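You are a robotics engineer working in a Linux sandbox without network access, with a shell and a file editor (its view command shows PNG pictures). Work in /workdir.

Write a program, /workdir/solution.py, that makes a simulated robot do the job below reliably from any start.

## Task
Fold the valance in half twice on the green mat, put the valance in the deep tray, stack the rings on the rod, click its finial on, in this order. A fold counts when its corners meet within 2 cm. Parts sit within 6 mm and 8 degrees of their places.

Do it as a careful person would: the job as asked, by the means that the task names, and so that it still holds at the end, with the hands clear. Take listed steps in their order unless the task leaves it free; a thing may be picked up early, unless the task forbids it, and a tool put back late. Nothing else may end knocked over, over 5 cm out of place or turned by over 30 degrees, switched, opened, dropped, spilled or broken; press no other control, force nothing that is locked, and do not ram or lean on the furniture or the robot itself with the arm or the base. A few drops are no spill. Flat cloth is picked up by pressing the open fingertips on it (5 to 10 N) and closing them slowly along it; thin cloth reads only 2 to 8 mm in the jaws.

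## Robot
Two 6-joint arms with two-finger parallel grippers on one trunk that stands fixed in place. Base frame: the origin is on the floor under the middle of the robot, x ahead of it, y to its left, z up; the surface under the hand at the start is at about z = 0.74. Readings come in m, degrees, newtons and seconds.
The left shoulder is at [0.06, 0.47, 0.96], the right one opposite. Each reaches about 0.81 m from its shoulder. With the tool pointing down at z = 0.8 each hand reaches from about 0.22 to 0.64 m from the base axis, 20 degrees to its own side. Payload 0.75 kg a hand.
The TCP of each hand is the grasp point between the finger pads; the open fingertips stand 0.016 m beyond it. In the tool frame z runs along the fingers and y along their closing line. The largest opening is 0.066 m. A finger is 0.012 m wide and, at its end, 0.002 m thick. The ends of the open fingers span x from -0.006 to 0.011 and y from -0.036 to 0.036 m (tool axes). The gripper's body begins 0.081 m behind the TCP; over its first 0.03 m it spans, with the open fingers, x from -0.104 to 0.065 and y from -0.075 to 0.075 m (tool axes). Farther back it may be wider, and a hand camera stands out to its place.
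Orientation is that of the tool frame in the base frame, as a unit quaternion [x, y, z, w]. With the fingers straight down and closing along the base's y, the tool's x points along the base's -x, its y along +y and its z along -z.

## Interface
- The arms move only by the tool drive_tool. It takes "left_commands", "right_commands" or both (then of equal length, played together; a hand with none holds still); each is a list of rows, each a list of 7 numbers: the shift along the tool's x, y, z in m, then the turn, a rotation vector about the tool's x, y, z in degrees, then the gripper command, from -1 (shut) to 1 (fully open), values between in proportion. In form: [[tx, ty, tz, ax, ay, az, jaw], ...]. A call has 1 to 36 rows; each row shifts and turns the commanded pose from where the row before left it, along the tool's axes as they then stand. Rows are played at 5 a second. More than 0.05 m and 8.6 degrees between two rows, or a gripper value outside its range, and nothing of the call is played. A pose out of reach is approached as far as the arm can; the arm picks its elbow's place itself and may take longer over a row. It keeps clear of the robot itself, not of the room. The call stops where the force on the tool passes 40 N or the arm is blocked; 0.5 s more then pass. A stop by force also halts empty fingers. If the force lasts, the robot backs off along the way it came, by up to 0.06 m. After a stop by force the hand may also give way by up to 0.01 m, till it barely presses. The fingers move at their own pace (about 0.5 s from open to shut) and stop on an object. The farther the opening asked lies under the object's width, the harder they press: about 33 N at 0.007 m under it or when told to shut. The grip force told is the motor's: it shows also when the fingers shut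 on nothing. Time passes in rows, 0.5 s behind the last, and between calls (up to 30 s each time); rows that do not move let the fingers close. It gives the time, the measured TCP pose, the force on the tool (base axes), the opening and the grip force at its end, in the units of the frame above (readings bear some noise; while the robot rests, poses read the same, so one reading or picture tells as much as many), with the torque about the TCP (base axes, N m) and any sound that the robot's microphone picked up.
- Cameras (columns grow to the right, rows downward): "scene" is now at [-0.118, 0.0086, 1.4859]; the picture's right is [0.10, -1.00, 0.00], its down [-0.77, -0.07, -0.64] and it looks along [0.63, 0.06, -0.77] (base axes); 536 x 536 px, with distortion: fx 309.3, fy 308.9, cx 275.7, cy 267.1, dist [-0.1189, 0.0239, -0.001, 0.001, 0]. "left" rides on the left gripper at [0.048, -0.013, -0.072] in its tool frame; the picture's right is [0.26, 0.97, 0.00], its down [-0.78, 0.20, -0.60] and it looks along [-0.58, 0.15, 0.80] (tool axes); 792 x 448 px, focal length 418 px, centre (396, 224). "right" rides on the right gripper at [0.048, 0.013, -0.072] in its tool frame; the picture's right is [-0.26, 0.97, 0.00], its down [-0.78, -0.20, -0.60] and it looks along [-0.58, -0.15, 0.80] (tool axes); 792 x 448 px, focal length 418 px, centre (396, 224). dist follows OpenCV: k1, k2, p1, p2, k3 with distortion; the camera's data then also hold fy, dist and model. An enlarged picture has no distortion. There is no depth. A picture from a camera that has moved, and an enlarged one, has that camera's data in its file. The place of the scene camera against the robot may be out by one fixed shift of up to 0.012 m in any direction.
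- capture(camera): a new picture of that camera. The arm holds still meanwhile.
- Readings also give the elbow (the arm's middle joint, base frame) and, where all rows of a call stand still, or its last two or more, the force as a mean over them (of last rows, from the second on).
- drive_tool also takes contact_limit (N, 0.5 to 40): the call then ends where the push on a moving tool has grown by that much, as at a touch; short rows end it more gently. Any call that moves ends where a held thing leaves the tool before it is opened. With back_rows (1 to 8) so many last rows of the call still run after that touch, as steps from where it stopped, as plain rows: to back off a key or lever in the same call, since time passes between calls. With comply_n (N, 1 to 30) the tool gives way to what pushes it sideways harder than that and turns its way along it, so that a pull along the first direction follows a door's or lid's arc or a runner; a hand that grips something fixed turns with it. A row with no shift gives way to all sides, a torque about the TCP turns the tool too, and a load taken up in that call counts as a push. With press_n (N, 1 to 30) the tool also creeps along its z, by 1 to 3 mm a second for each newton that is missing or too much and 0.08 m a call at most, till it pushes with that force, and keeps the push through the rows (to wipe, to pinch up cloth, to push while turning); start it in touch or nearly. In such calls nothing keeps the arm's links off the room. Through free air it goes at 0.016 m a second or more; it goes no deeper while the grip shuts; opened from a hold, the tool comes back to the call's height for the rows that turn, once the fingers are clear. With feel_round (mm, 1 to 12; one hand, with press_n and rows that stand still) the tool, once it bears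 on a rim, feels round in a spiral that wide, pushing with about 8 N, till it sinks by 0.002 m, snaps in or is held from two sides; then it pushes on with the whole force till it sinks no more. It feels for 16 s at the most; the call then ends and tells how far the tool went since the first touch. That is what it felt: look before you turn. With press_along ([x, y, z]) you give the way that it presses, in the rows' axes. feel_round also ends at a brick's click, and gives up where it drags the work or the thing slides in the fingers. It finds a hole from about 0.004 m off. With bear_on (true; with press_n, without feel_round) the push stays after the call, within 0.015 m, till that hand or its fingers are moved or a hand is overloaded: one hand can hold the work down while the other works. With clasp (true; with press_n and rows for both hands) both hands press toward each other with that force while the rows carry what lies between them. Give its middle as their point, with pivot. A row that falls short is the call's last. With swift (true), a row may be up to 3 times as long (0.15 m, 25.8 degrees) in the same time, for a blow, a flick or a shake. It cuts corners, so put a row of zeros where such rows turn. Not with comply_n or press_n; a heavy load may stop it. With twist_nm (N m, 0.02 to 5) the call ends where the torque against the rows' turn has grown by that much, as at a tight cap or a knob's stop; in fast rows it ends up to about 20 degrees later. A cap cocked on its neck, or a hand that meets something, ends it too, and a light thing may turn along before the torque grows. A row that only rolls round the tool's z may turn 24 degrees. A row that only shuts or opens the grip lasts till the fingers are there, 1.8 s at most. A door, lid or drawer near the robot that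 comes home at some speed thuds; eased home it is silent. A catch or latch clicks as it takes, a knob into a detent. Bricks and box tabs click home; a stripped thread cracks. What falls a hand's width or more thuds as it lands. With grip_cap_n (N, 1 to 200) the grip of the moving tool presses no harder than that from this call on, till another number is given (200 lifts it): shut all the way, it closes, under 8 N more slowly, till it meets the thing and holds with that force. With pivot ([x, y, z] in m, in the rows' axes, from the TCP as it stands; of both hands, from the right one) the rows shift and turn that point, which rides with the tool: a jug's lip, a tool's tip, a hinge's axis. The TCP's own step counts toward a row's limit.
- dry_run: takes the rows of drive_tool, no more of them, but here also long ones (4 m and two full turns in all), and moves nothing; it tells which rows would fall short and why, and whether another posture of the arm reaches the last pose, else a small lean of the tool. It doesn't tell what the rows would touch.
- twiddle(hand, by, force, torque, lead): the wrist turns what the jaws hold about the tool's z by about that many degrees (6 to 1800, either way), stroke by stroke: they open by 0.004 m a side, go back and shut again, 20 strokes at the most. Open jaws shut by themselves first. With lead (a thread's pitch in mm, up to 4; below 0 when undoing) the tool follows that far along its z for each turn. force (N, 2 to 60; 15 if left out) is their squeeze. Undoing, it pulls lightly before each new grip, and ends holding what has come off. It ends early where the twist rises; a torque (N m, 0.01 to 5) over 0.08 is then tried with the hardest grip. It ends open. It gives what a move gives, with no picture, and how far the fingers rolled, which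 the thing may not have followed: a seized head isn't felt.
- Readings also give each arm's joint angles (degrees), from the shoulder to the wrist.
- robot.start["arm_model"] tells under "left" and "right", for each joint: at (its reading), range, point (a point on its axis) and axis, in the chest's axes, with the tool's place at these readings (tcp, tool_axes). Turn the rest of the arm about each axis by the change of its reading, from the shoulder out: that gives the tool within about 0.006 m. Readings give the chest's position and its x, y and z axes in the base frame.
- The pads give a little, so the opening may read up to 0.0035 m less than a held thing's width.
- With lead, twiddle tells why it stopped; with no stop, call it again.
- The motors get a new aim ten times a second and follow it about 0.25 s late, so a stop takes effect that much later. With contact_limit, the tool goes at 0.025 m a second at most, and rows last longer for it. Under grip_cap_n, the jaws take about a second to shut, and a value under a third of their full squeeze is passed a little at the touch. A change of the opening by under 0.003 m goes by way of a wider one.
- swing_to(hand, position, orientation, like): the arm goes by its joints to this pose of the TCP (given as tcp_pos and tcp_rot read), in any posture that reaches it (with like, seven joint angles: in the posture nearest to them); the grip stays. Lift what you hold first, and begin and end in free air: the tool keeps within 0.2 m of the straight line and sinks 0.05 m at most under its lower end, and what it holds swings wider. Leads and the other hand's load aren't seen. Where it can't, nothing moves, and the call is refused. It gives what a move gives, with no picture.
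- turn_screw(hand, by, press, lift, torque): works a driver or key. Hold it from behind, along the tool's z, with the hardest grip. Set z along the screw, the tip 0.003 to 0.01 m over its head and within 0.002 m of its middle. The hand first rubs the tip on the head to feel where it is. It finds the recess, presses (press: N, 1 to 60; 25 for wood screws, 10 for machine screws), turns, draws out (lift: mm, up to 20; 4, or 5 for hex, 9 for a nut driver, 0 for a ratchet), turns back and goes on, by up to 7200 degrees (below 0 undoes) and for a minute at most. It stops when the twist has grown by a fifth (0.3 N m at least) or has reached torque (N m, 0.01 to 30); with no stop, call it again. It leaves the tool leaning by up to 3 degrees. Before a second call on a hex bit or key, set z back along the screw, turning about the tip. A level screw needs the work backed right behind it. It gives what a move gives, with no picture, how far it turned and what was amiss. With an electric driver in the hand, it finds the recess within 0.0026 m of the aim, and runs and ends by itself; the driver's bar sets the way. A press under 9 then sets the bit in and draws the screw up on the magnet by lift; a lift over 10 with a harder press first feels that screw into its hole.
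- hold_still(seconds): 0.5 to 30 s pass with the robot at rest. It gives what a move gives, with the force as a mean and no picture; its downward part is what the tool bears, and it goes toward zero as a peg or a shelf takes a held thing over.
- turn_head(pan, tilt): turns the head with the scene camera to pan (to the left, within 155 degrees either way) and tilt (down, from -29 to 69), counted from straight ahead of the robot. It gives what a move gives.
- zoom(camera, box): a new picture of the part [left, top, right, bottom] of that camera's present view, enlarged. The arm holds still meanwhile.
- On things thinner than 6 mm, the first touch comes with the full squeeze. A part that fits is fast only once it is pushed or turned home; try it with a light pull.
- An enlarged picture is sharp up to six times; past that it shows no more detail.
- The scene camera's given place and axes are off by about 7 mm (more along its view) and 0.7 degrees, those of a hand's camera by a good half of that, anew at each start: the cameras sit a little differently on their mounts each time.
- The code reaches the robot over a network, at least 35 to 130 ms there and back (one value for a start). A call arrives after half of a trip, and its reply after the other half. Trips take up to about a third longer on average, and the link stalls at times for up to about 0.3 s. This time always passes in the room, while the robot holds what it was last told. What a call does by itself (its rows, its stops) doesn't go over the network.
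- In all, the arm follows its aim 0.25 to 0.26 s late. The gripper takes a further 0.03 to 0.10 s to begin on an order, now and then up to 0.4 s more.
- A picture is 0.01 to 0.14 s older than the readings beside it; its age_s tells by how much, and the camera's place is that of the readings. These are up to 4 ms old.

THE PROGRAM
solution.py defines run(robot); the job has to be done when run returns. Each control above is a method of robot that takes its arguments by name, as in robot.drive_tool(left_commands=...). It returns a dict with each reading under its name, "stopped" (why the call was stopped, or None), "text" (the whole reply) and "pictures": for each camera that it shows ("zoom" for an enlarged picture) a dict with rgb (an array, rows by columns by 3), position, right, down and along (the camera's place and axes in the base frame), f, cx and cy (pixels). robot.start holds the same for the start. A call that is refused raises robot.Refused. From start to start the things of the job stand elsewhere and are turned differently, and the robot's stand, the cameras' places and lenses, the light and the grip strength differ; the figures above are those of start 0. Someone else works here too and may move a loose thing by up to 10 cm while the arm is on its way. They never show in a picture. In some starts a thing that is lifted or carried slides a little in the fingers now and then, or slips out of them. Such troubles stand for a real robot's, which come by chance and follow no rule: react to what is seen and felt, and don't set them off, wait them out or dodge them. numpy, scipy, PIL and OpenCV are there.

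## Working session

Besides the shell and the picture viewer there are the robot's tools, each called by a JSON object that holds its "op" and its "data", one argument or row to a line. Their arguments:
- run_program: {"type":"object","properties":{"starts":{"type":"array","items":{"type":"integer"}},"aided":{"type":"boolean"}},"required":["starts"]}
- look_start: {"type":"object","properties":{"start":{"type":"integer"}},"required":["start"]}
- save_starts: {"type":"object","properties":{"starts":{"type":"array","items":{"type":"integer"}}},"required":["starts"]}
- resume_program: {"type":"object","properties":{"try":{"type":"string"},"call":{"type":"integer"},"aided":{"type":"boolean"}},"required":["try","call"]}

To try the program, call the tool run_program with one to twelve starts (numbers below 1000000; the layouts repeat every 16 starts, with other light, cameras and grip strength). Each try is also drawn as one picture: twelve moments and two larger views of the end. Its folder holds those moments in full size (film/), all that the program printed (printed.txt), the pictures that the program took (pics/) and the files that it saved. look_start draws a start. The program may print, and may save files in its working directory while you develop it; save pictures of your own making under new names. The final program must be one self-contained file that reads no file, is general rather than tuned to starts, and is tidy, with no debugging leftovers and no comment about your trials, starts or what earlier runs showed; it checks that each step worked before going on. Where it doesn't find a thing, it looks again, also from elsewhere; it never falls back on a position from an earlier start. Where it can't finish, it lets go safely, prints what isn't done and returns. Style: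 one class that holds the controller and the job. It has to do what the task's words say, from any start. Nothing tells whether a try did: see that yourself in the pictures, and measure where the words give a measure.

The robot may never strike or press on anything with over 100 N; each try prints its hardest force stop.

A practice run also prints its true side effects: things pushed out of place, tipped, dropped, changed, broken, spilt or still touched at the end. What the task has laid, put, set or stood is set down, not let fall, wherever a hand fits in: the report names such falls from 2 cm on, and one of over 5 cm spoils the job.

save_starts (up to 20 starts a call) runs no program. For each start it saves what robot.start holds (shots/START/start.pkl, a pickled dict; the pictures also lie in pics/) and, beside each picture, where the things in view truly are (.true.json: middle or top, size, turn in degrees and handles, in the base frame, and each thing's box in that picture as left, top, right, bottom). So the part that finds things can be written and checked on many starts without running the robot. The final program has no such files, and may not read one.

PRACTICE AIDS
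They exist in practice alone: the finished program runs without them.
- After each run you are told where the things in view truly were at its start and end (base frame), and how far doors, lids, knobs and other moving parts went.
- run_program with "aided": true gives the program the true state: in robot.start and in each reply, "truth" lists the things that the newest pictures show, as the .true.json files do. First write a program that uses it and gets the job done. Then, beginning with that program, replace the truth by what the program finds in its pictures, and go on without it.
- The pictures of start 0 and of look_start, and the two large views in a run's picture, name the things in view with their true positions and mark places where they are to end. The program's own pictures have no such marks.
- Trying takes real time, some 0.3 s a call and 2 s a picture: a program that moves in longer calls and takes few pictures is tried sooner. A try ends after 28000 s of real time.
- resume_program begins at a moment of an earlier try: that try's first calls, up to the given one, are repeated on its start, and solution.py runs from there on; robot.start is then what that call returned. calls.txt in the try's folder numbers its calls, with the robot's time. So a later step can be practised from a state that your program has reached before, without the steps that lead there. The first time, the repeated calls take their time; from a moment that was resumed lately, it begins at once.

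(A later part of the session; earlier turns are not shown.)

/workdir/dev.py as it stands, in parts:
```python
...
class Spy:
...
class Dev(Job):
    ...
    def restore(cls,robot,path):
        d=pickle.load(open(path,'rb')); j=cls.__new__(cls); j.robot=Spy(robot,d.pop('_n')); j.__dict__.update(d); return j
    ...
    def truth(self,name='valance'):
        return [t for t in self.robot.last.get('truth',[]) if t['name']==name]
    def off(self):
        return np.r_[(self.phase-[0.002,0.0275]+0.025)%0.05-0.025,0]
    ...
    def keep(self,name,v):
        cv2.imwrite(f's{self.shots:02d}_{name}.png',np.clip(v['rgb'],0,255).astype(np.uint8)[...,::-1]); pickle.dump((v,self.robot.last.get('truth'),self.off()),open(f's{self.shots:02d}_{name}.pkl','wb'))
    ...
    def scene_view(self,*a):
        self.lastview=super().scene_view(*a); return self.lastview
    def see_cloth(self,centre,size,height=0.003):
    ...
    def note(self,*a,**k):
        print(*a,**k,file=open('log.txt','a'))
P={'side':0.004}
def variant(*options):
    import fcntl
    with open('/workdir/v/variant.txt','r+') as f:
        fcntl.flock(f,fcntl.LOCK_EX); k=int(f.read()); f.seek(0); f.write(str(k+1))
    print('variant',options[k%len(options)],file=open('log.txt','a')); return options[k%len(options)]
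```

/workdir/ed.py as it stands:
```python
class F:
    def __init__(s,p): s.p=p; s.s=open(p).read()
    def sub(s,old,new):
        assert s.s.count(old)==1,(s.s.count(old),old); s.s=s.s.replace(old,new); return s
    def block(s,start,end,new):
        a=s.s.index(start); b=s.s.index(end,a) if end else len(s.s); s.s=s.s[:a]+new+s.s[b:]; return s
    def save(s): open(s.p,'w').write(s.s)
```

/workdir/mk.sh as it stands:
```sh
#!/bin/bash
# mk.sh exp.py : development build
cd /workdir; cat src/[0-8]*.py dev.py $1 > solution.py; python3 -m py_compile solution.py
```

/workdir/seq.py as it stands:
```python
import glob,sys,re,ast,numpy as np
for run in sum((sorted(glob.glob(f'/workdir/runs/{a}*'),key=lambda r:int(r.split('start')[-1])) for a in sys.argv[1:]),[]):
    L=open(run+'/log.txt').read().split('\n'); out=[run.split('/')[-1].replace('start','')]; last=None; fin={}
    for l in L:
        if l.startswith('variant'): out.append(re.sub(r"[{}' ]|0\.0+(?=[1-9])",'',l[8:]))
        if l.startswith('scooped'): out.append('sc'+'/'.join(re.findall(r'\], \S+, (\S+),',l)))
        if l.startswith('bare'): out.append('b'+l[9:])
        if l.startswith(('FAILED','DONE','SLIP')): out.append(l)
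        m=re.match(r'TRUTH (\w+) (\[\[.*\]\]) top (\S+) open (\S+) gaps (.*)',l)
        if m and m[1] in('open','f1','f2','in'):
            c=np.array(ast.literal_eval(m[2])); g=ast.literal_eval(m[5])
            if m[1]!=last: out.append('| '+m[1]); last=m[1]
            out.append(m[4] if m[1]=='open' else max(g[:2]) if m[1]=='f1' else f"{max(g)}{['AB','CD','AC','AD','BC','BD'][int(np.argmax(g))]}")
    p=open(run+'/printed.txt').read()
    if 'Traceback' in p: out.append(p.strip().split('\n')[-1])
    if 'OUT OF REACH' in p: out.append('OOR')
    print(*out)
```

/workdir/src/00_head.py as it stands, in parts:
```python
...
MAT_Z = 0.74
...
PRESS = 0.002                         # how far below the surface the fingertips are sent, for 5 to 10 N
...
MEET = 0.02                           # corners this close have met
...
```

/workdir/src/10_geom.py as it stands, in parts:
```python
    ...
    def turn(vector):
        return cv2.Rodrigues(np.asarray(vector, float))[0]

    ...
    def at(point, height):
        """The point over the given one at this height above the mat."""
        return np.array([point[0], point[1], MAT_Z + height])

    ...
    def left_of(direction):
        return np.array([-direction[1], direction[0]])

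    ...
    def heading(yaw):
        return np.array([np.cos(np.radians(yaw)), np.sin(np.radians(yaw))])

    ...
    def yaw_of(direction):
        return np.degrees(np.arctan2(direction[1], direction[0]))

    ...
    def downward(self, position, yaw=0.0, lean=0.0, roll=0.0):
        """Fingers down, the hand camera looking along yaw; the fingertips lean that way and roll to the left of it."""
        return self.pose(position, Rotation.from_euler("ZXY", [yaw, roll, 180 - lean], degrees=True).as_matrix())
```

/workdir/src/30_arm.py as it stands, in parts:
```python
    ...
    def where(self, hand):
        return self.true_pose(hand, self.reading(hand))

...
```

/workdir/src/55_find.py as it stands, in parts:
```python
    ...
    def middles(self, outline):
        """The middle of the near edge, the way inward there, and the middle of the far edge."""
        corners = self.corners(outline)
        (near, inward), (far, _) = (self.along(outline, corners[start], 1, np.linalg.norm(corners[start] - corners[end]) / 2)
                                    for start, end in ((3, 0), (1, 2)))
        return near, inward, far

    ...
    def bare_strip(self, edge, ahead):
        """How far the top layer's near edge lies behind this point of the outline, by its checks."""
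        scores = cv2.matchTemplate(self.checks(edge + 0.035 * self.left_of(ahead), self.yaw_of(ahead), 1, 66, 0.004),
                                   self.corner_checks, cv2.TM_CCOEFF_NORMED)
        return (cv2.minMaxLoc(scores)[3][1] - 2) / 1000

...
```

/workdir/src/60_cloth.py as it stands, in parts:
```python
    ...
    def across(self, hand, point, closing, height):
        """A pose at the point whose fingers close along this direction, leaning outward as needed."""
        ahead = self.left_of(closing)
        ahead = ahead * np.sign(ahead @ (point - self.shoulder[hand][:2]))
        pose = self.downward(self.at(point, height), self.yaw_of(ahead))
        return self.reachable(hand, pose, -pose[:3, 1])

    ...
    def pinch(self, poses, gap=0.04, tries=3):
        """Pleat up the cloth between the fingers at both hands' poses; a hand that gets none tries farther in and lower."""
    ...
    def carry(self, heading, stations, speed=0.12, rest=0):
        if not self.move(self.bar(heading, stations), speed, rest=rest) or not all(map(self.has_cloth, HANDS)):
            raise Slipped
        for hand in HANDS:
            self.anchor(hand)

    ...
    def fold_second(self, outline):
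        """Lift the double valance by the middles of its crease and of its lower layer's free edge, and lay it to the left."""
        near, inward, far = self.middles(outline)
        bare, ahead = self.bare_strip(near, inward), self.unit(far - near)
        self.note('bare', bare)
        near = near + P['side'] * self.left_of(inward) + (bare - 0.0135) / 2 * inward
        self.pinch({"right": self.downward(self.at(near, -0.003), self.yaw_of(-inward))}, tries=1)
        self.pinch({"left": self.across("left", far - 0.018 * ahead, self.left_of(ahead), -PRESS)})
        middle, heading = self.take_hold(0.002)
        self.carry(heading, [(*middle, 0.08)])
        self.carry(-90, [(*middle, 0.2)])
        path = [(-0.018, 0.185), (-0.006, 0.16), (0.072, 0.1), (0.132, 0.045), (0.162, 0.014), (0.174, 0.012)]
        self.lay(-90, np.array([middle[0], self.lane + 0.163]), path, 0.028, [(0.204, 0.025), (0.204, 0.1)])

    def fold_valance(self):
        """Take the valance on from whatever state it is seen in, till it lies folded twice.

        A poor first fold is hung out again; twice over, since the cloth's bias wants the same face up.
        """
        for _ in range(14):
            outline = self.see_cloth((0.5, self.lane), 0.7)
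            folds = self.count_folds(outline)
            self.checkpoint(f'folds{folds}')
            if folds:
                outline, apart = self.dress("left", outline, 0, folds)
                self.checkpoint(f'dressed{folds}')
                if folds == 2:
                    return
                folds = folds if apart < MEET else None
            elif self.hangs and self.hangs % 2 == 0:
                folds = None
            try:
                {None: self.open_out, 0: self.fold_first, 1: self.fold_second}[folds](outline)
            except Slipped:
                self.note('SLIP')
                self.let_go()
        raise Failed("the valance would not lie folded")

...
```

```bash
cd /workdir && python3 - <<'E'
from ed import F
f=F('src/60_cloth.py')
f.sub('''        self.pinch({"right": self.downward(self.at(near, -0.003), self.yaw_of(-inward))}, tries=1)
        self.pinch({"left": self.across("left", far - 0.018 * ahead, self.left_of(ahead), -PRESS)})
''','''        self.pinch({"right": self.downward(self.at(near, -0.003), self.yaw_of(-inward)),
                    "left": self.across("left", far - 0.018 * ahead, self.left_of(ahead), -PRESS)}, tries=1)
''')
f.sub('''                folds = folds if apart < MEET else None
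''','''                if apart > MEET or self.bare_strip(*self.middles(outline)[:2]) < 0.008:
                    folds = None
''')
f.save()
F('dev.py').sub("P={'side':0.004}","P={'side':0.0065}").save()
E
cat > cloth.py <<'E'
class T(Dev):
    def stack_rings(self): pass
    def click_finial(self): pass
def run(robot):
    T(Spy(robot)).run()
E
./mk.sh cloth.py
```

```text
(no output)
```

{"op": "run_program", "data": {
  "starts": [412,413,414,415,416,417,418,419,420,421,422,423],
  "aided": true
}}

```text
start 412: the program ran to its end; ended at 352 s after 186 calls; force stops 0; side effects: none; picture: runs/090_start412/film.png
truly, at the start (base frame, m): valance middle [0.434, 0.012, 0.746], its own corners [[0.379, -0.011, 0.742], [0.331, -0.234, 0.745], [0.425, 0.038, 0.754], [0.553, 0.255, 0.742]], 60% lying open; green mat top [0.612, 0.019, 0.74], turned -90.0 degrees; order tray top [0.443, -0.374, 0.745], turned -93.0 degrees; curtain ring rod middle [0.563, 0.403, 0.785], turned -23.0 degrees; curtain ring middle [0.339, 0.377, 0.75], turned -72.0 degrees; curtain ring middle [0.37, 0.544, 0.745], turned -168.0 degrees; curtain ring middle [0.493, 0.272, 0.745], turned -88.0 degrees; curtain ring middle [0.275, 0.366, 0.75], turned 33.0 degrees; curtain ring middle [0.32, 0.465, 0.745], turned 135.0 degrees; ball finial middle [0.408, 0.304, 0.76], turned -81.0 degrees; curtain ring tray middle [0.331, 0.327, 0.744], turned -81.0 degrees
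truly, at the end (base frame, m): valance middle [0.443, -0.383, 0.749], its own corners [[0.319, -0.302, 0.746], [0.345, -0.316, 0.75], [0.329, -0.294, 0.746], [0.334, -0.303, 0.751]], 26% lying open; green mat top [0.612, 0.019, 0.74], turned -90.0 degrees; order tray top [0.442, -0.376, 0.745], turned -93.0 degrees; curtain ring rod middle [0.563, 0.403, 0.785], turned -23.0 degrees; curtain ring middle [0.339, 0.377, 0.75], turned -72.0 degrees; curtain ring middle [0.37, 0.544, 0.745], turned -168.0 degrees; curtain ring middle [0.493, 0.272, 0.745], turned -88.0 degrees; curtain ring middle [0.275, 0.366, 0.75], turned 33.0 degrees; curtain ring middle [0.32, 0.465, 0.745], turned 135.0 degrees; ball finial middle [0.408, 0.304, 0.76], turned -81.0 degrees; curtain ring tray middle [0.331, 0.327, 0.744], turned -81.0 degrees; deep tray middle [0.442, -0.376, 0.755], turned -93.0 degrees; bobbin case middle [0.35, -0.62, 0.747], turned -90.0 degrees; hem guide middle [0.275, -0.664, 0.748], turned -90.0 degrees; bobbin cover middle [0.445, -0.625, 0.758], turned -90.0 degrees; wound bobbin middle [0.35, -0.69, 0.746], turned -90.0 degrees

start 413: the program ran to its end; ended at 212 s after 120 calls; force stops 0; side effects: none; picture: runs/090_start413/film.png
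truly, at the start (base frame, m): valance middle [0.434, 0.111, 0.746], its own corners [[0.379, 0.089, 0.742], [0.331, -0.135, 0.745], [0.425, 0.137, 0.754], [0.553, 0.355, 0.742]], 60% lying open; green mat top [0.612, 0.119, 0.74], turned -90.0 degrees; order tray top [0.385, -0.279, 0.745], turned -94.0 degrees; curtain ring rod middle [0.517, 0.483, 0.785], turned -1.0 degrees; curtain ring middle [0.392, 0.601, 0.745], turned 141.0 degrees; curtain ring middle [0.273, 0.375, 0.75], turned -85.0 degrees; curtain ring middle [0.422, 0.373, 0.75], turned 163.0 degrees; curtain ring middle [0.622, 0.487, 0.745], turned -118.0 degrees; curtain ring middle [0.531, 0.391, 0.745], turned -131.0 degrees; ball finial middle [0.282, 0.552, 0.755], turned -98.0 degrees; curtain ring tray middle [0.34, 0.415, 0.744], turned -85.0 degrees; deep tray middle [0.385, -0.279, 0.755], turned -94.0 degrees
truly, at the end (base frame, m): valance middle [0.393, -0.283, 0.749], its own corners [[0.279, -0.191, 0.746], [0.283, -0.194, 0.748], [0.285, -0.186, 0.747], [0.287, -0.2, 0.753]], 26% lying open; green mat top [0.612, 0.119, 0.74], turned -90.0 degrees; order tray top [0.385, -0.28, 0.745], turned -94.0 degrees; curtain ring rod middle [0.517, 0.483, 0.785], turned -1.0 degrees; curtain ring middle [0.392, 0.601, 0.745], turned 141.0 degrees; curtain ring middle [0.273, 0.375, 0.75], turned -85.0 degrees; curtain ring middle [0.422, 0.373, 0.75], turned 163.0 degrees; curtain ring middle [0.622, 0.487, 0.745], turned -118.0 degrees; curtain ring middle [0.531, 0.391, 0.745], turned -131.0 degrees; ball finial middle [0.282, 0.552, 0.755], turned -98.0 degrees; curtain ring tray middle [0.34, 0.415, 0.744], turned -85.0 degrees; hem guide middle [0.275, -0.564, 0.748], turned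 -90.0 degrees; bobbin case middle [0.35, -0.52, 0.747], turned -90.0 degrees; wound bobbin middle [0.35, -0.59, 0.746], turned -90.0 degrees; deep tray middle [0.385, -0.28, 0.755], turned -94.0 degrees; bobbin cover middle [0.445, -0.525, 0.758], turned -90.0 degrees

start 414: the program ran to its end; ended at 279 s after 162 calls; force stops 0; side effects: none; picture: runs/090_start414/film.png
truly, at the start (base frame, m): valance middle [0.434, 0.012, 0.746], its own corners [[0.379, -0.011, 0.742], [0.331, -0.234, 0.745], [0.425, 0.038, 0.754], [0.553, 0.255, 0.742]], 60% lying open; green mat top [0.612, 0.019, 0.74], turned -90.0 degrees; order tray top [0.446, -0.391, 0.745], turned -81.0 degrees; curtain ring rod middle [0.626, 0.327, 0.785], turned -22.0 degrees; curtain ring middle [0.261, 0.346, 0.75], turned -89.0 degrees; curtain ring middle [0.406, 0.343, 0.75], turned 44.0 degrees; curtain ring middle [0.512, 0.278, 0.745], turned -179.0 degrees; curtain ring middle [0.495, 0.364, 0.745], turned 14.0 degrees; curtain ring middle [0.397, 0.485, 0.745], turned -44.0 degrees; ball finial middle [0.253, 0.275, 0.76], turned 163.0 degrees; curtain ring tray middle [0.331, 0.313, 0.744], turned -89.0 degrees; deep tray middle [0.446, -0.391, 0.755], turned -81.0 degrees
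truly, at the end (base frame, m): valance middle [0.451, -0.388, 0.749], its own corners [[0.32, -0.328, 0.746], [0.325, -0.324, 0.749], [0.328, -0.306, 0.747], [0.329, -0.323, 0.753]], 27% lying open; green mat top [0.612, 0.019, 0.74], turned -90.0 degrees; order tray top [0.451, -0.393, 0.745], turned -82.0 degrees; curtain ring rod middle [0.626, 0.327, 0.785], turned -22.0 degrees; curtain ring middle [0.261, 0.346, 0.75], turned -89.0 degrees; curtain ring middle [0.406, 0.343, 0.75], turned 44.0 degrees; curtain ring middle [0.512, 0.278, 0.745], turned -179.0 degrees; curtain ring middle [0.495, 0.364, 0.745], turned 14.0 degrees; curtain ring middle [0.397, 0.485, 0.745], turned -44.0 degrees; ball finial middle [0.253, 0.275, 0.76], turned 163.0 degrees; curtain ring tray middle [0.331, 0.313, 0.744], turned -89.0 degrees; bobbin case middle [0.35, -0.62, 0.747], turned -90.0 degrees; hem guide middle [0.275, -0.664, 0.748], turned -90.0 degrees; deep tray middle [0.451, -0.393, 0.755], turned -82.0 degrees; bobbin cover middle [0.445, -0.625, 0.758], turned -90.0 degrees; wound bobbin middle [0.35, -0.69, 0.746], turned -90.0 degrees
Not done: the corners of the valance lie 2.4 cm apart in the tray.

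start 415: the program ran to its end; ended at 268 s after 158 calls; force stops 0; side effects: none; picture: runs/090_start415/film.png
truly, at the start (base frame, m): valance middle [0.415, 0.013, 0.746], its own corners [[0.36, -0.01, 0.742], [0.313, -0.233, 0.745], [0.407, 0.04, 0.755], [0.532, 0.258, 0.742]], 60% lying open; green mat top [0.612, 0.019, 0.74], turned -90.0 degrees; order tray top [0.387, -0.39, 0.745], turned -88.0 degrees; curtain ring rod middle [0.521, 0.306, 0.785], turned -87.0 degrees; curtain ring middle [0.317, 0.298, 0.75], turned -21.0 degrees; curtain ring middle [0.247, 0.295, 0.75], turned -88.0 degrees; curtain ring middle [0.382, 0.31, 0.75], turned -12.0 degrees; curtain ring middle [0.48, 0.386, 0.745], turned -173.0 degrees; curtain ring middle [0.613, 0.345, 0.745], turned 119.0 degrees; ball finial middle [0.379, 0.487, 0.755], turned -105.0 degrees; curtain ring tray middle [0.315, 0.333, 0.744], turned -88.0 degrees; deep tray middle [0.387, -0.39, 0.755], turned -88.0 degrees
truly, at the end (base frame, m): valance middle [0.391, -0.396, 0.749], its own corners [[0.267, -0.316, 0.746], [0.278, -0.314, 0.748], [0.279, -0.304, 0.75], [0.28, -0.317, 0.753]], 27% lying open; green mat top [0.612, 0.019, 0.74], turned -90.0 degrees; order tray top [0.389, -0.395, 0.745], turned -88.0 degrees; curtain ring rod middle [0.521, 0.306, 0.785], turned -87.0 degrees; curtain ring middle [0.317, 0.298, 0.75], turned -21.0 degrees; curtain ring middle [0.247, 0.295, 0.75], turned -88.0 degrees; curtain ring middle [0.382, 0.31, 0.75], turned -12.0 degrees; curtain ring middle [0.48, 0.386, 0.745], turned -173.0 degrees; curtain ring middle [0.613, 0.345, 0.745], turned 119.0 degrees; ball finial middle [0.379, 0.487, 0.755], turned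 -105.0 degrees; curtain ring tray middle [0.315, 0.333, 0.744], turned -88.0 degrees; deep tray middle [0.389, -0.395, 0.755], turned -88.0 degrees; bobbin case middle [0.35, -0.62, 0.747], turned -90.0 degrees; hem guide middle [0.275, -0.664, 0.748], turned -90.0 degrees; bobbin cover middle [0.445, -0.625, 0.758], turned -90.0 degrees; wound bobbin middle [0.35, -0.69, 0.746], turned -90.0 degrees

start 416: the program ran to its end; ended at 235 s after 131 calls; force stops 0; side effects: none; picture: runs/090_start416/film.png
truly, at the start (base frame, m): valance middle [0.434, 0.061, 0.746], its own corners [[0.379, 0.039, 0.742], [0.331, -0.185, 0.745], [0.425, 0.087, 0.754], [0.553, 0.305, 0.742]], 60% lying open; green mat top [0.612, 0.069, 0.74], turned -90.0 degrees; order tray top [0.427, -0.34, 0.745], turned -102.0 degrees; curtain ring rod middle [0.562, 0.37, 0.785], turned -88.0 degrees; curtain ring middle [0.291, 0.534, 0.745], turned 118.0 degrees; curtain ring middle [0.272, 0.398, 0.75], turned 27.0 degrees; curtain ring middle [0.337, 0.41, 0.75], turned -87.0 degrees; curtain ring middle [0.424, 0.552, 0.745], turned 167.0 degrees; curtain ring middle [0.554, 0.462, 0.745], turned -69.0 degrees; ball finial middle [0.478, 0.454, 0.755], turned -60.0 degrees; curtain ring tray middle [0.337, 0.375, 0.744], turned -87.0 degrees
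truly, at the end (base frame, m): valance middle [0.427, -0.353, 0.749], its own corners [[0.322, -0.255, 0.746], [0.338, -0.271, 0.75], [0.331, -0.243, 0.746], [0.334, -0.256, 0.754]], 26% lying open; green mat top [0.612, 0.069, 0.74], turned -90.0 degrees; order tray top [0.425, -0.341, 0.745], turned -102.0 degrees; curtain ring rod middle [0.562, 0.37, 0.785], turned -88.0 degrees; curtain ring middle [0.291, 0.534, 0.745], turned 118.0 degrees; curtain ring middle [0.272, 0.398, 0.75], turned 27.0 degrees; curtain ring middle [0.337, 0.41, 0.75], turned -87.0 degrees; curtain ring middle [0.424, 0.552, 0.745], turned 167.0 degrees; curtain ring middle [0.554, 0.462, 0.745], turned -69.0 degrees; ball finial middle [0.478, 0.454, 0.755], turned -60.0 degrees; curtain ring tray middle [0.337, 0.375, 0.744], turned -87.0 degrees; hem guide middle [0.275, -0.614, 0.748], turned -90.0 degrees; bobbin case middle [0.35, -0.57, 0.747], turned -90.0 degrees; deep tray middle [0.425, -0.341, 0.755], turned -102.0 degrees; wound bobbin middle [0.35, -0.64, 0.746], turned -90.0 degrees; bobbin cover middle [0.445, -0.575, 0.758], turned -90.0 degrees

start 417: the program ran to its end; ended at 201 s after 113 calls; force stops 0; side effects: none; picture: runs/090_start417/film.png
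truly, at the start (base frame, m): valance middle [0.434, 0.012, 0.746], its own corners [[0.379, -0.011, 0.742], [0.331, -0.234, 0.745], [0.425, 0.038, 0.754], [0.553, 0.255, 0.742]], 60% lying open; green mat top [0.612, 0.019, 0.74], turned -90.0 degrees; order tray top [0.424, -0.367, 0.745], turned -87.0 degrees; curtain ring rod middle [0.518, 0.31, 0.785], turned -88.0 degrees; curtain ring middle [0.314, 0.292, 0.75], turned 15.0 degrees; curtain ring middle [0.425, 0.269, 0.75], turned -77.0 degrees; curtain ring middle [0.402, 0.348, 0.75], turned -133.0 degrees; curtain ring middle [0.417, 0.468, 0.745], turned -103.0 degrees; curtain ring middle [0.626, 0.294, 0.745], turned 119.0 degrees; ball finial middle [0.306, 0.545, 0.755], turned 1.0 degrees; curtain ring tray middle [0.35, 0.316, 0.744], turned -91.0 degrees
truly, at the end (base frame, m): valance middle [0.429, -0.371, 0.749], its own corners [[0.302, -0.303, 0.746], [0.309, -0.303, 0.748], [0.307, -0.293, 0.748], [0.313, -0.301, 0.752]], 26% lying open; green mat top [0.612, 0.019, 0.74], turned -90.0 degrees; order tray top [0.424, -0.367, 0.745], turned -87.0 degrees; curtain ring rod middle [0.518, 0.31, 0.785], turned -88.0 degrees; curtain ring middle [0.314, 0.292, 0.75], turned 15.0 degrees; curtain ring middle [0.425, 0.269, 0.75], turned -77.0 degrees; curtain ring middle [0.402, 0.348, 0.75], turned -133.0 degrees; curtain ring middle [0.417, 0.468, 0.745], turned -103.0 degrees; curtain ring middle [0.626, 0.294, 0.745], turned 119.0 degrees; ball finial middle [0.306, 0.545, 0.755], turned 1.0 degrees; curtain ring tray middle [0.35, 0.316, 0.744], turned -91.0 degrees; deep tray middle [0.424, -0.367, 0.755], turned -87.0 degrees; bobbin case middle [0.35, -0.62, 0.747], turned -90.0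 degrees; hem guide middle [0.275, -0.664, 0.748], turned -90.0 degrees; bobbin cover middle [0.445, -0.625, 0.758], turned -90.0 degrees; wound bobbin middle [0.35, -0.69, 0.746], turned -90.0 degrees

start 418: the program ran to its end; ended at 243 s after 144 calls; force stops 0; side effects: none; picture: runs/090_start418/film.png
truly, at the start (base frame, m): valance middle [0.434, 0.012, 0.746], its own corners [[0.379, -0.011, 0.742], [0.331, -0.234, 0.745], [0.425, 0.038, 0.754], [0.553, 0.255, 0.742]], 60% lying open; green mat top [0.612, 0.019, 0.74], turned -90.0 degrees; order tray top [0.403, -0.368, 0.745], turned -88.0 degrees; curtain ring rod middle [0.515, 0.31, 0.785], turned -90.0 degrees; curtain ring middle [0.314, 0.296, 0.75], turned 159.0 degrees; curtain ring middle [0.361, 0.484, 0.745], turned -103.0 degrees; curtain ring middle [0.489, 0.515, 0.745], turned -98.0 degrees; curtain ring middle [0.4, 0.371, 0.75], turned 6.0 degrees; curtain ring middle [0.564, 0.398, 0.745], turned 35.0 degrees; ball finial middle [0.256, 0.357, 0.76], turned 80.0 degrees; curtain ring tray middle [0.333, 0.324, 0.744], turned -88.0 degrees; deep tray middle [0.403, -0.368, 0.755], turned -88.0 degrees
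truly, at the end (base frame, m): valance middle [0.412, -0.368, 0.748], its own corners [[0.291, -0.284, 0.748], [0.295, -0.286, 0.749], [0.3, -0.281, 0.757], [0.292, -0.298, 0.752]], 25% lying open; green mat top [0.612, 0.019, 0.74], turned -90.0 degrees; order tray top [0.406, -0.369, 0.745], turned -88.0 degrees; curtain ring rod middle [0.515, 0.31, 0.785], turned -90.0 degrees; curtain ring middle [0.314, 0.296, 0.75], turned 159.0 degrees; curtain ring middle [0.361, 0.484, 0.745], turned -103.0 degrees; curtain ring middle [0.489, 0.515, 0.745], turned -98.0 degrees; curtain ring middle [0.4, 0.371, 0.75], turned 6.0 degrees; curtain ring middle [0.564, 0.398, 0.745], turned 35.0 degrees; ball finial middle [0.256, 0.357, 0.76], turned 80.0 degrees; curtain ring tray middle [0.333, 0.324, 0.744], turned -88.0 degrees; deep tray middle [0.406, -0.369, 0.755], turned -88.0 degrees; bobbin case middle [0.35, -0.62, 0.747], turned -90.0 degrees; hem guide middle [0.275, -0.664, 0.748], turned -90.0 degrees; bobbin cover middle [0.445, -0.625, 0.758], turned -90.0 degrees; wound bobbin middle [0.35, -0.69, 0.746], turned -90.0 degrees

start 419: the program ran to its end; ended at 242 s after 133 calls; force stops 0; side effects: none; picture: runs/090_start419/film.png
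truly, at the start (base frame, m): valance middle [0.434, 0.011, 0.746], its own corners [[0.379, -0.011, 0.742], [0.331, -0.235, 0.745], [0.425, 0.037, 0.754], [0.553, 0.255, 0.742]], 60% lying open; green mat top [0.612, 0.019, 0.74], turned -90.0 degrees; order tray top [0.405, -0.377, 0.745], turned -94.0 degrees; curtain ring rod middle [0.578, 0.329, 0.785], turned 2.0 degrees; curtain ring middle [0.475, 0.334, 0.745], turned -103.0 degrees; curtain ring middle [0.293, 0.354, 0.75], turned -135.0 degrees; curtain ring middle [0.377, 0.345, 0.75], turned 83.0 degrees; curtain ring middle [0.345, 0.507, 0.745], turned -121.0 degrees; curtain ring middle [0.486, 0.406, 0.745], turned -55.0 degrees; ball finial middle [0.347, 0.269, 0.76], turned -165.0 degrees; curtain ring tray middle [0.328, 0.318, 0.744], turned -85.0 degrees; deep tray middle [0.405, -0.377, 0.755], turned -94.0 degrees
truly, at the end (base frame, m): valance middle [0.413, -0.382, 0.749], its own corners [[0.299, -0.292, 0.746], [0.306, -0.294, 0.748], [0.31, -0.28, 0.746], [0.307, -0.295, 0.751]], 26% lying open; green mat top [0.612, 0.019, 0.74], turned -90.0 degrees; order tray top [0.407, -0.381, 0.745], turned -94.0 degrees; curtain ring rod middle [0.578, 0.329, 0.785], turned 2.0 degrees; curtain ring middle [0.475, 0.334, 0.745], turned -103.0 degrees; curtain ring middle [0.293, 0.354, 0.75], turned -135.0 degrees; curtain ring middle [0.377, 0.345, 0.75], turned 83.0 degrees; curtain ring middle [0.345, 0.507, 0.745], turned -121.0 degrees; curtain ring middle [0.486, 0.406, 0.745], turned -55.0 degrees; ball finial middle [0.347, 0.269, 0.76], turned -165.0 degrees; curtain ring tray middle [0.328, 0.318, 0.744], turned -85.0 degrees; deep tray middle [0.407, -0.381, 0.755], turned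 -94.0 degrees; bobbin case middle [0.35, -0.62, 0.747], turned -90.0 degrees; hem guide middle [0.275, -0.664, 0.748], turned -90.0 degrees; bobbin cover middle [0.445, -0.625, 0.758], turned -90.0 degrees; wound bobbin middle [0.35, -0.69, 0.746], turned -90.0 degrees

start 420: the program ran to its end; ended at 286 s after 166 calls; force stops 0; side effects: none; picture: runs/090_start420/film.png
truly, at the start (base frame, m): valance middle [0.434, 0.011, 0.746], its own corners [[0.379, -0.011, 0.742], [0.331, -0.235, 0.745], [0.425, 0.037, 0.754], [0.553, 0.255, 0.742]], 60% lying open; green mat top [0.612, 0.019, 0.74], turned -90.0 degrees; order tray top [0.416, -0.393, 0.745], turned -90.0 degrees; curtain ring rod middle [0.509, 0.308, 0.785], turned -93.0 degrees; curtain ring middle [0.266, 0.476, 0.745], turned 109.0 degrees; curtain ring middle [0.514, 0.398, 0.745], turned -169.0 degrees; curtain ring middle [0.595, 0.374, 0.745], turned -69.0 degrees; curtain ring middle [0.309, 0.332, 0.75], turned -82.0 degrees; curtain ring middle [0.349, 0.44, 0.745], turned 33.0 degrees; ball finial middle [0.427, 0.483, 0.755], turned 74.0 degrees; curtain ring tray middle [0.319, 0.312, 0.744], turned -89.0 degrees
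truly, at the end (base frame, m): valance middle [0.417, -0.398, 0.749], its own corners [[0.29, -0.334, 0.746], [0.299, -0.329, 0.749], [0.297, -0.321, 0.751], [0.297, -0.329, 0.754]], 26% lying open; green mat top [0.612, 0.019, 0.74], turned -90.0 degrees; order tray top [0.415, -0.394, 0.745], turned -90.0 degrees; curtain ring rod middle [0.509, 0.308, 0.785], turned -93.0 degrees; curtain ring middle [0.266, 0.476, 0.745], turned 109.0 degrees; curtain ring middle [0.514, 0.398, 0.745], turned -169.0 degrees; curtain ring middle [0.595, 0.374, 0.745], turned -69.0 degrees; curtain ring middle [0.309, 0.332, 0.75], turned -82.0 degrees; curtain ring middle [0.349, 0.44, 0.745], turned 33.0 degrees; ball finial middle [0.427, 0.483, 0.755], turned 74.0 degrees; curtain ring tray middle [0.319, 0.312, 0.744], turned -89.0 degrees; deep tray middle [0.415, -0.394, 0.755], turned -90.0 degrees; bobbin case middle [0.35, -0.62, 0.747], turned -90.0 degrees; hem guide middle [0.275, -0.664, 0.748], turned -90.0 degrees; bobbin cover middle [0.445, -0.625, 0.758], turned -90.0 degrees; wound bobbin middle [0.35, -0.69, 0.746], turned -90.0 degrees

start 421: the program ran to its end; ended at 291 s after 166 calls; force stops 0; side effects: none; picture: runs/090_start421/film.png
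truly, at the start (base frame, m): valance middle [0.434, 0.011, 0.746], its own corners [[0.379, -0.011, 0.742], [0.331, -0.235, 0.745], [0.425, 0.037, 0.754], [0.553, 0.255, 0.742]], 60% lying open; green mat top [0.612, 0.019, 0.74], turned -90.0 degrees; order tray top [0.449, -0.38, 0.745], turned -82.0 degrees; curtain ring rod middle [0.546, 0.359, 0.785], turned -87.0 degrees; curtain ring middle [0.371, 0.455, 0.745], turned -77.0 degrees; curtain ring middle [0.284, 0.34, 0.75], turned -44.0 degrees; curtain ring middle [0.39, 0.335, 0.75], turned -100.0 degrees; curtain ring middle [0.304, 0.263, 0.75], turned -14.0 degrees; curtain ring middle [0.316, 0.565, 0.745], turned -18.0 degrees; ball finial middle [0.418, 0.263, 0.76], turned -94.0 degrees; curtain ring tray middle [0.349, 0.303, 0.744], turned -94.0 degrees; deep tray middle [0.449, -0.38, 0.755], turned -82.0 degrees
truly, at the end (base frame, m): valance middle [0.451, -0.387, 0.749], its own corners [[0.319, -0.329, 0.746], [0.327, -0.325, 0.748], [0.325, -0.313, 0.747], [0.324, -0.331, 0.752]], 26% lying open; green mat top [0.612, 0.019, 0.74], turned -90.0 degrees; order tray top [0.449, -0.38, 0.745], turned -82.0 degrees; curtain ring rod middle [0.546, 0.359, 0.785], turned -87.0 degrees; curtain ring middle [0.371, 0.455, 0.745], turned -77.0 degrees; curtain ring middle [0.284, 0.34, 0.75], turned -44.0 degrees; curtain ring middle [0.39, 0.335, 0.75], turned -100.0 degrees; curtain ring middle [0.304, 0.263, 0.75], turned -14.0 degrees; curtain ring middle [0.316, 0.565, 0.745], turned -18.0 degrees; ball finial middle [0.418, 0.263, 0.76], turned -94.0 degrees; curtain ring tray middle [0.349, 0.303, 0.744], turned -94.0 degrees; bobbin case middle [0.35, -0.62, 0.747], turned -90.0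 degrees; deep tray middle [0.449, -0.38, 0.755], turned -82.0 degrees; hem guide middle [0.275, -0.664, 0.748], turned -90.0 degrees; bobbin cover middle [0.445, -0.625, 0.758], turned -90.0 degrees; wound bobbin middle [0.35, -0.69, 0.746], turned -90.0 degrees

start 422: the program ran to its end; ended at 193 s after 110 calls; force stops 0; side effects: none; picture: runs/090_start422/film.png
truly, at the start (base frame, m): valance middle [0.483, 0.112, 0.746], its own corners [[0.429, 0.089, 0.742], [0.381, -0.134, 0.745], [0.475, 0.138, 0.754], [0.603, 0.356, 0.742]], 60% lying open; green mat top [0.662, 0.119, 0.74], turned -90.0 degrees; order tray top [0.496, -0.274, 0.745], turned -95.0 degrees; curtain ring rod middle [0.617, 0.416, 0.785], turned -116.0 degrees; curtain ring middle [0.31, 0.45, 0.75], turned -90.0 degrees; curtain ring middle [0.484, 0.541, 0.745], turned -103.0 degrees; curtain ring middle [0.311, 0.38, 0.75], turned -69.0 degrees; curtain ring middle [0.363, 0.548, 0.745], turned -85.0 degrees; curtain ring middle [0.575, 0.513, 0.745], turned 91.0 degrees; ball finial middle [0.436, 0.362, 0.76], turned -115.0 degrees; curtain ring tray middle [0.38, 0.415, 0.744], turned -90.0 degrees; deep tray middle [0.496, -0.274, 0.755], turned -95.0 degrees
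truly, at the end (base frame, m): valance middle [0.499, -0.277, 0.749], its own corners [[0.381, -0.194, 0.746], [0.385, -0.192, 0.748], [0.388, -0.185, 0.748], [0.395, -0.192, 0.751]], 26% lying open; green mat top [0.662, 0.119, 0.74], turned -90.0 degrees; order tray top [0.498, -0.272, 0.745], turned -95.0 degrees; curtain ring rod middle [0.617, 0.416, 0.785], turned -116.0 degrees; curtain ring middle [0.31, 0.45, 0.75], turned -90.0 degrees; curtain ring middle [0.484, 0.541, 0.745], turned -103.0 degrees; curtain ring middle [0.311, 0.38, 0.75], turned -69.0 degrees; curtain ring middle [0.363, 0.548, 0.745], turned -85.0 degrees; curtain ring middle [0.575, 0.513, 0.745], turned 91.0 degrees; ball finial middle [0.436, 0.362, 0.76], turned -115.0 degrees; curtain ring tray middle [0.38, 0.415, 0.744], turned -90.0 degrees; hem guide middle [0.325, -0.564, 0.748], turned -90.0 degrees; bobbin case middle [0.4, -0.52, 0.747], turned -90.0 degrees; wound bobbin middle [0.4, -0.59, 0.746], turned -90.0 degrees; guide thumb nut middle [0.32, -0.655, 0.745], turned -90.0 degrees; bobbin cover middle [0.495, -0.525, 0.758], turned -90.0 degrees

start 423: the program ran to its end; ended at 222 s after 134 calls; force stops 0; side effects: none; picture: runs/090_start423/film.png
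truly, at the start (base frame, m): valance middle [0.484, 0.061, 0.746], its own corners [[0.429, 0.039, 0.742], [0.381, -0.185, 0.745], [0.475, 0.087, 0.754], [0.603, 0.305, 0.742]], 60% lying open; green mat top [0.662, 0.069, 0.74], turned -90.0 degrees; order tray top [0.481, -0.342, 0.745], turned -92.0 degrees; curtain ring rod middle [0.572, 0.378, 0.785], turned -83.0 degrees; curtain ring middle [0.331, 0.412, 0.75], turned -101.0 degrees; curtain ring middle [0.531, 0.566, 0.745], turned -132.0 degrees; curtain ring middle [0.535, 0.462, 0.745], turned -94.0 degrees; curtain ring middle [0.406, 0.329, 0.75], turned 119.0 degrees; curtain ring middle [0.435, 0.403, 0.75], turned 25.0 degrees; ball finial middle [0.68, 0.358, 0.755], turned -26.0 degrees; curtain ring tray middle [0.381, 0.369, 0.744], turned -101.0 degrees; deep tray middle [0.481, -0.342, 0.755], turned -92.0 degrees
truly, at the end (base frame, m): valance middle [0.482, -0.348, 0.749], its own corners [[0.359, -0.275, 0.746], [0.364, -0.274, 0.748], [0.366, -0.263, 0.747], [0.368, -0.272, 0.752]], 26% lying open; green mat top [0.662, 0.069, 0.74], turned -90.0 degrees; order tray top [0.479, -0.342, 0.745], turned -93.0 degrees; curtain ring rod middle [0.572, 0.378, 0.785], turned -83.0 degrees; curtain ring middle [0.331, 0.412, 0.75], turned -101.0 degrees; curtain ring middle [0.531, 0.566, 0.745], turned -132.0 degrees; curtain ring middle [0.535, 0.462, 0.745], turned -94.0 degrees; curtain ring middle [0.406, 0.329, 0.75], turned 119.0 degrees; curtain ring middle [0.435, 0.403, 0.75], turned 25.0 degrees; ball finial middle [0.68, 0.358, 0.755], turned -26.0 degrees; curtain ring tray middle [0.381, 0.369, 0.744], turned -101.0 degrees; hem guide middle [0.325, -0.614, 0.748], turned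 -90.0 degrees; bobbin case middle [0.4, -0.57, 0.747], turned -90.0 degrees; deep tray middle [0.479, -0.342, 0.755], turned -93.0 degrees; wound bobbin middle [0.4, -0.64, 0.746], turned -90.0 degrees; bobbin cover middle [0.495, -0.575, 0.758], turned -90.0 degrees
```

```bash
cd /workdir; python3 seq.py 090; python3 st2.py 090
```

```text
090_412 | open 0.6 0.89 | f1 51 51 55 | open 0.9 1.0 | f1 34 34 31 30 b8 | f2 31AB 31AB 31BC 31BC sc7.0/4.8 | in 31AB 31AB 30AB 29AB DONE
090_413 | open 0.6 0.9 | f1 29 | open 0.5 | f1 12 b4 | f2 16CD 16CD 10CD 10CD sc10.4/3.4 | in 19CD 19CD 15CD DONE
090_414 | open 0.6 0.92 | f1 16 16 11 b5 | f2 23AD 23AD 15AD 15AD sc10.6/3.7 | in 22CD 22CD 21AC 21CD 24AC 21CD 22AC 21CD 24AC DONE
090_415 | open 0.6 0.91 | f1 19 19 12 12 11 b3 | f2 16AD 16AD 16AD sc9.4/5.5 | in 21AD 21AD 18AD 17AC 17AC 18AD 17AC DONE
090_416 | open 0.6 0.9 | f1 19 19 14 b4 | f2 31BC 31BC 32BC 32BC 32BC sc7.0/4.7 | in 27BC 27BC 30BC 29BC DONE
090_417 | open 0.6 1.0 | f1 16 16 9 b3 | f2 14CD 14CD 14CD sc5.0/8.2 | in 18AD 18AD 13AD DONE
090_418 | open 0.6 0.93 | f1 13 13 8 b3 | f2 23AD 23AD 12AD 12AD sc10.6/4.4 | in 20AD 20AD 20CD 19CD 21CD 19CD DONE
090_419 | open 0.6 0.92 | f1 15 15 9 b4 | f2 28AD 28AD 15AD 13AC 13AC sc10.8/5.0 | in 17CD 17CD 16AC 16AC DONE
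090_420 | open 0.6 0.94 | f1 16 16 12 b1 | f2 25AD 25AD 17AC 17AC 17AC 17AC 17AC 16AC 16AC 16AC sc6.5/4.3 | in 17AC 17AC 17AC 16AC DONE
090_421 | open 0.6 1.0 | f1 17 17 10 b3 | f2 26AD 26AD 15AD 14AC 14AC sc10.3/5.5 | in 18AC 18AC 21CD 21AC 18AC 17CD 26AC 19CD 19CD DONE
090_422 | open 0.6 0.93 | f1 25 25 10 b3 | f2 17AD 17AD 11AC 11AC sc7.9/4.2 | in 15AD 15AD DONE
090_423 | open 0.6 0.91 | f1 16 16 11 9 b3 | f2 20AD 20AD 12AC 12AC sc7.6/8.3 | in 20AD 20AD 15AC 14AC DONE
         f1 B-A D-C       | dressed          | f2 B C D less A          | dressed                  | tray                     | dressed
090_412     0  32 -35 -37 |  22  21   6  -7 |  27 -14   5   7  19   6 |  26 -12   3   8  15   6 |  28 -13  12   8  24   3 |  26 -13  10   9  15  -1
090_413     3  12 -18 -16 |   6   4   6  -8 |   3  -5   0   4  14   1 |   3  -4   1   5   8   0 |   4  -3   6   5   9 -12 |   4  -2   6   5   9  -8
090_414     2  15  -2 -16 |   7   7   3  -8 |   6  -1   8   6  22   5 |   6  -1   8   7  14  -1 |   7   0  15  11  16 -11 |   5   4  11  21  10   4
090_415     3  15  -4 -18 |   8   7   3 -10 |  10   3   1   9  12   3 |  10   3   1   9  12   3 |  12   2  13  11  17  -8 |  12   1  13  10  14  -2
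090_416     2  18   0 -18 |   6   7   7  -8 |  15 -13   4  15  22  14 |  16 -13   1  14  14  12 |  20 -11   8  13  22   9 |  19 -12   7  14  12   2
090_417     3  12   0 -16 |   8   4   6  -7 |   6   1   0   8  10   2 |   6   1   0   8  10   2 |   8  -1   6  10  16   4 |   7  -1   6  10  11   1
090_418     3   9  -1 -13 |   5   5   2  -8 |   7   1   6   3  19   5 |   6   1   5   4   9  -1 |   9   1  17   6  15 -11 |   4  -2   9   2   1 -14
090_419     2  12  -1 -15 |   7   4   5  -7 |   8   0   9  15  25  12 |   8   0   4  12   9   3 |   7  -1   9  13  12  -3 |   7  -1   9  13   8  -1
090_420     6  10  -3 -15 |   8   7  -1 -10 |  12   9   8  14  20  11 |  12   7   8  13   9   6 |  10   6   8  15  12  10 |   9   6   7  13   7   5
090_421     3  12   0 -17 |   7   5   5  -8 |   8   0   8  13  22  12 |   8   0   7  12   9   4 |   8   1  10  15  12  -1 |   9   3   8  15   5  -3
090_422     3  10 -14 -15 |   5   5   2  -9 |   4   3   4  10  15   5 |   5   3   5  10  10   3 |   4   2   6   9  14   3 |   4   2   6   9  14   3
090_423     2  13  -1 -16 |   8   3   6  -6 |   6   3   3  11  17   8 |   6   4   3  12   9   5 |   7   2   8  13  17   9 |   6   1   7  12  10   4
median      3  12  -2 -16 |   7   5   5  -8 |   8   0   4  10  19   6 |   7   0   4  10  10   3 |   8   0   8  11  16   1 |   7   0   8  11  10   0
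mad         1   3   2   1 |   1   2   2   1 |   3   4   5   5   4   4 |   2   4   4   4   1   4 |   2   2   4   3   4  12 |   4   3   2   3   4   4
```

```bash
cd /workdir && grep CHECK runs/090_start41[467]/log.txt | grep "dressed1\|folds1"; cat > e57.py <<'E'
BASE=[(-0.018, 0.185), (-0.006, 0.16), (0.072, 0.1), (0.132, 0.045), (0.162, 0.014), (0.174, 0.012)]
class T(Dev):
    def rel(self,l):
        self.shots=getattr(self,'shots',0)+1; v=self.scene_view(self.at((0.28,self.lane+0.08),0.04),0.34); self.keep(l,v)
        c=(np.array(self.truth()[0]['own_corners'])+self.off()-[0,0,MAT_Z])*1000
        self.note('REL',l,'hand',(self.where('right')[:3,3]-[0,0,MAT_Z])*1000,'B',c[1].round(),'A,C,D less B',(c[[0,2,3]]-c[1]).round().astype(int).tolist())
    def lay(self,heading,start,path,gap,sweep,speed=0.1):
        st=lambda p:[(*(start+d*self.heading(heading)),h) for d,h in p]
        hold=dict(self.hold)
        for name,path,tilt in TRIALS:
            self.hold=dict(hold)
            self.carry(heading,st([(0.08,0.12),(0.03,0.2),path[0]]),0.15,rest=4); self.rel('hang')
            self.carry(heading,st(path[1:3]),speed)
            self.hold['right']=self.turn((0,np.radians(tilt),0))@hold['right']
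            self.carry(heading,st(path[3:]),speed); self.rel(name)
TRIALS=[('base',BASE,0),('tilt',BASE,35),('drag',BASE[:-1]+[(0.21,0.012)],0),('taut',BASE[:2]+[(0.085,0.115),(0.16,0.06),(0.2,0.012)],0),
        ('tauttilt',BASE[:2]+[(0.085,0.115),(0.16,0.06),(0.2,0.012)],45),('base',BASE,0)]
def run(robot):
    s=variant(417,416)
    j=T.restore(robot,f'/workdir/runs/090_start{s}/ck_dressed1.pkl')
    j.fold_second(j.see_cloth((0.4,j.lane),0.5))
E
echo -n 0 > v/variant.txt; ./mk.sh e57.py
```

```text
runs/090_start414/log.txt:CHECKPOINT folds1 call 50 t 84.6
runs/090_start414/log.txt:CHECKPOINT dressed1 call 58 t 94.9
runs/090_start416/log.txt:CHECKPOINT folds1 call 50 t 89.3
runs/090_start416/log.txt:CHECKPOINT dressed1 call 58 t 99.8
runs/090_start417/log.txt:CHECKPOINT folds1 call 50 t 81.2
runs/090_start417/log.txt:CHECKPOINT dressed1 call 58 t 91.4
```

{"op": "resume_program", "data": {
  "try": "090_start417",
  "call": 58,
  "aided": true
}}

```text
start 417: the program crashed; ended at 150 s after 32 calls; force stops 0; side effects: cafe curtain is still touched; picture: runs/091_start417/film.png
truly, at the start (base frame, m): valance middle [0.434, 0.012, 0.746], its own corners [[0.379, -0.011, 0.742], [0.331, -0.234, 0.745], [0.425, 0.038, 0.754], [0.553, 0.255, 0.742]], 60% lying open; green mat top [0.612, 0.019, 0.74], turned -90.0 degrees; order tray top [0.424, -0.367, 0.745], turned -87.0 degrees; curtain ring rod middle [0.518, 0.31, 0.785], turned -88.0 degrees; curtain ring middle [0.314, 0.292, 0.75], turned 15.0 degrees; curtain ring middle [0.425, 0.269, 0.75], turned -77.0 degrees; curtain ring middle [0.402, 0.348, 0.75], turned -133.0 degrees; curtain ring middle [0.417, 0.468, 0.745], turned -103.0 degrees; curtain ring middle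 [0.626, 0.294, 0.745], turned 119.0 degrees; ball finial middle [0.306, 0.545, 0.755], turned 1.0 degrees; curtain ring tray middle [0.35, 0.316, 0.744], turned -91.0 degrees
truly, at the end (base frame, m): valance middle [0.386, 0.11, 0.758], its own corners [[0.269, 0.186, 0.741], [0.269, 0.188, 0.743], [0.266, 0.194, 0.743], [0.284, 0.191, 0.748]], 23% lying open; order tray top [0.424, -0.367, 0.745], turned -87.0 degrees; curtain ring rod middle [0.518, 0.31, 0.785], turned -88.0 degrees; curtain ring middle [0.314, 0.292, 0.75], turned 15.0 degrees; curtain ring middle [0.425, 0.269, 0.75], turned -77.0 degrees; curtain ring middle [0.402, 0.348, 0.75], turned -133.0 degrees; curtain ring middle [0.417, 0.468, 0.745], turned -103.0 degrees; curtain ring middle [0.626, 0.294, 0.745], turned 119.0 degrees; ball finial middle [0.306, 0.545, 0.755], turned 1.0 degrees; curtain ring tray middle [0.35, 0.316, 0.744], turned -91.0 degrees; deep tray middle [0.424, -0.367, 0.755], turned -87.0 degrees
OUT OF REACH 90
Traceback (most recent call last):
  File "solution.py", line 1558, in run
    j.fold_second(j.see_cloth((0.4,j.lane),0.5))
    ~~~~~~~~~~~~~^^^^^^^^^^^^^^^^^^^^^^^^^^^^^^^
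  File "solution.py", line 1010, in fold_second
    self.lay(-90, np.array([middle[0], self.lane + 0.163]), path, 0.028, [(0.204, 0.025), (0.204, 0.1)])
    ~~~~~~~~^^^^^^^^^^^^^^^^^^^^^^^^^^^^^^^^^^^^^^^^^^^^^^^^^^^^^^^^^^^^^^^^^^^^^^^^^^^^^^^^^^^^^^^^^^^^
  File "solution.py", line 1552, in lay
    self.carry(heading,st(path[3:]),speed); self.rel(name)
    ~~~~~~~~~~^^^^^^^^^^^^^^^^^^^^^^^^^^^^
  File "solution.py", line 897, in carry
    raise Slipped
<run_path>.Slipped
```

{"op": "resume_program", "data": {
  "try": "090_start416",
  "call": 58,
  "aided": true
}}

```text
start 416: the program crashed; ended at 161 s after 32 calls; force stops 0; side effects: cafe curtain is still touched; picture: runs/092_start416/film.png
truly, at the start (base frame, m): valance middle [0.434, 0.061, 0.746], its own corners [[0.379, 0.039, 0.742], [0.331, -0.185, 0.745], [0.425, 0.087, 0.754], [0.553, 0.305, 0.742]], 60% lying open; green mat top [0.612, 0.069, 0.74], turned -90.0 degrees; order tray top [0.427, -0.34, 0.745], turned -102.0 degrees; curtain ring rod middle [0.562, 0.37, 0.785], turned -88.0 degrees; curtain ring middle [0.291, 0.534, 0.745], turned 118.0 degrees; curtain ring middle [0.272, 0.398, 0.75], turned 27.0 degrees; curtain ring middle [0.337, 0.41, 0.75], turned -87.0 degrees; curtain ring middle [0.424, 0.552, 0.745], turned 167.0 degrees; curtain ring middle [0.554, 0.462, 0.745], turned -69.0 degrees; ball finial middle [0.478, 0.454, 0.755], turned -60.0 degrees; curtain ring tray middle [0.337, 0.375, 0.744], turned -87.0 degrees
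truly, at the end (base frame, m): valance middle [0.386, 0.104, 0.76], its own corners [[0.268, 0.181, 0.741], [0.274, 0.183, 0.747], [0.273, 0.197, 0.742], [0.296, 0.197, 0.746]], 23% lying open; curtain ring rod middle [0.562, 0.37, 0.785], turned -88.0 degrees; curtain ring middle [0.291, 0.534, 0.745], turned 118.0 degrees; curtain ring middle [0.272, 0.398, 0.75], turned 27.0 degrees; curtain ring middle [0.337, 0.41, 0.75], turned -87.0 degrees; curtain ring middle [0.424, 0.552, 0.745], turned 167.0 degrees; curtain ring middle [0.554, 0.462, 0.745], turned -69.0 degrees; ball finial middle [0.478, 0.454, 0.755], turned -60.0 degrees; curtain ring tray middle [0.337, 0.375, 0.744], turned -87.0 degrees; deep tray middle [0.427, -0.34, 0.755], turned -102.0 degrees
OUT OF REACH 90
Traceback (most recent call last):
  File "solution.py", line 1558, in run
    j.fold_second(j.see_cloth((0.4,j.lane),0.5))
    ~~~~~~~~~~~~~^^^^^^^^^^^^^^^^^^^^^^^^^^^^^^^
  File "solution.py", line 1010, in fold_second
    self.lay(-90, np.array([middle[0], self.lane + 0.163]), path, 0.028, [(0.204, 0.025), (0.204, 0.1)])
    ~~~~~~~~^^^^^^^^^^^^^^^^^^^^^^^^^^^^^^^^^^^^^^^^^^^^^^^^^^^^^^^^^^^^^^^^^^^^^^^^^^^^^^^^^^^^^^^^^^^^
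  File "solution.py", line 1552, in lay
    self.carry(heading,st(path[3:]),speed); self.rel(name)
    ~~~~~~~~~~^^^^^^^^^^^^^^^^^^^^^^^^^^^^
  File "solution.py", line 897, in carry
    raise Slipped
<run_path>.Slipped
```

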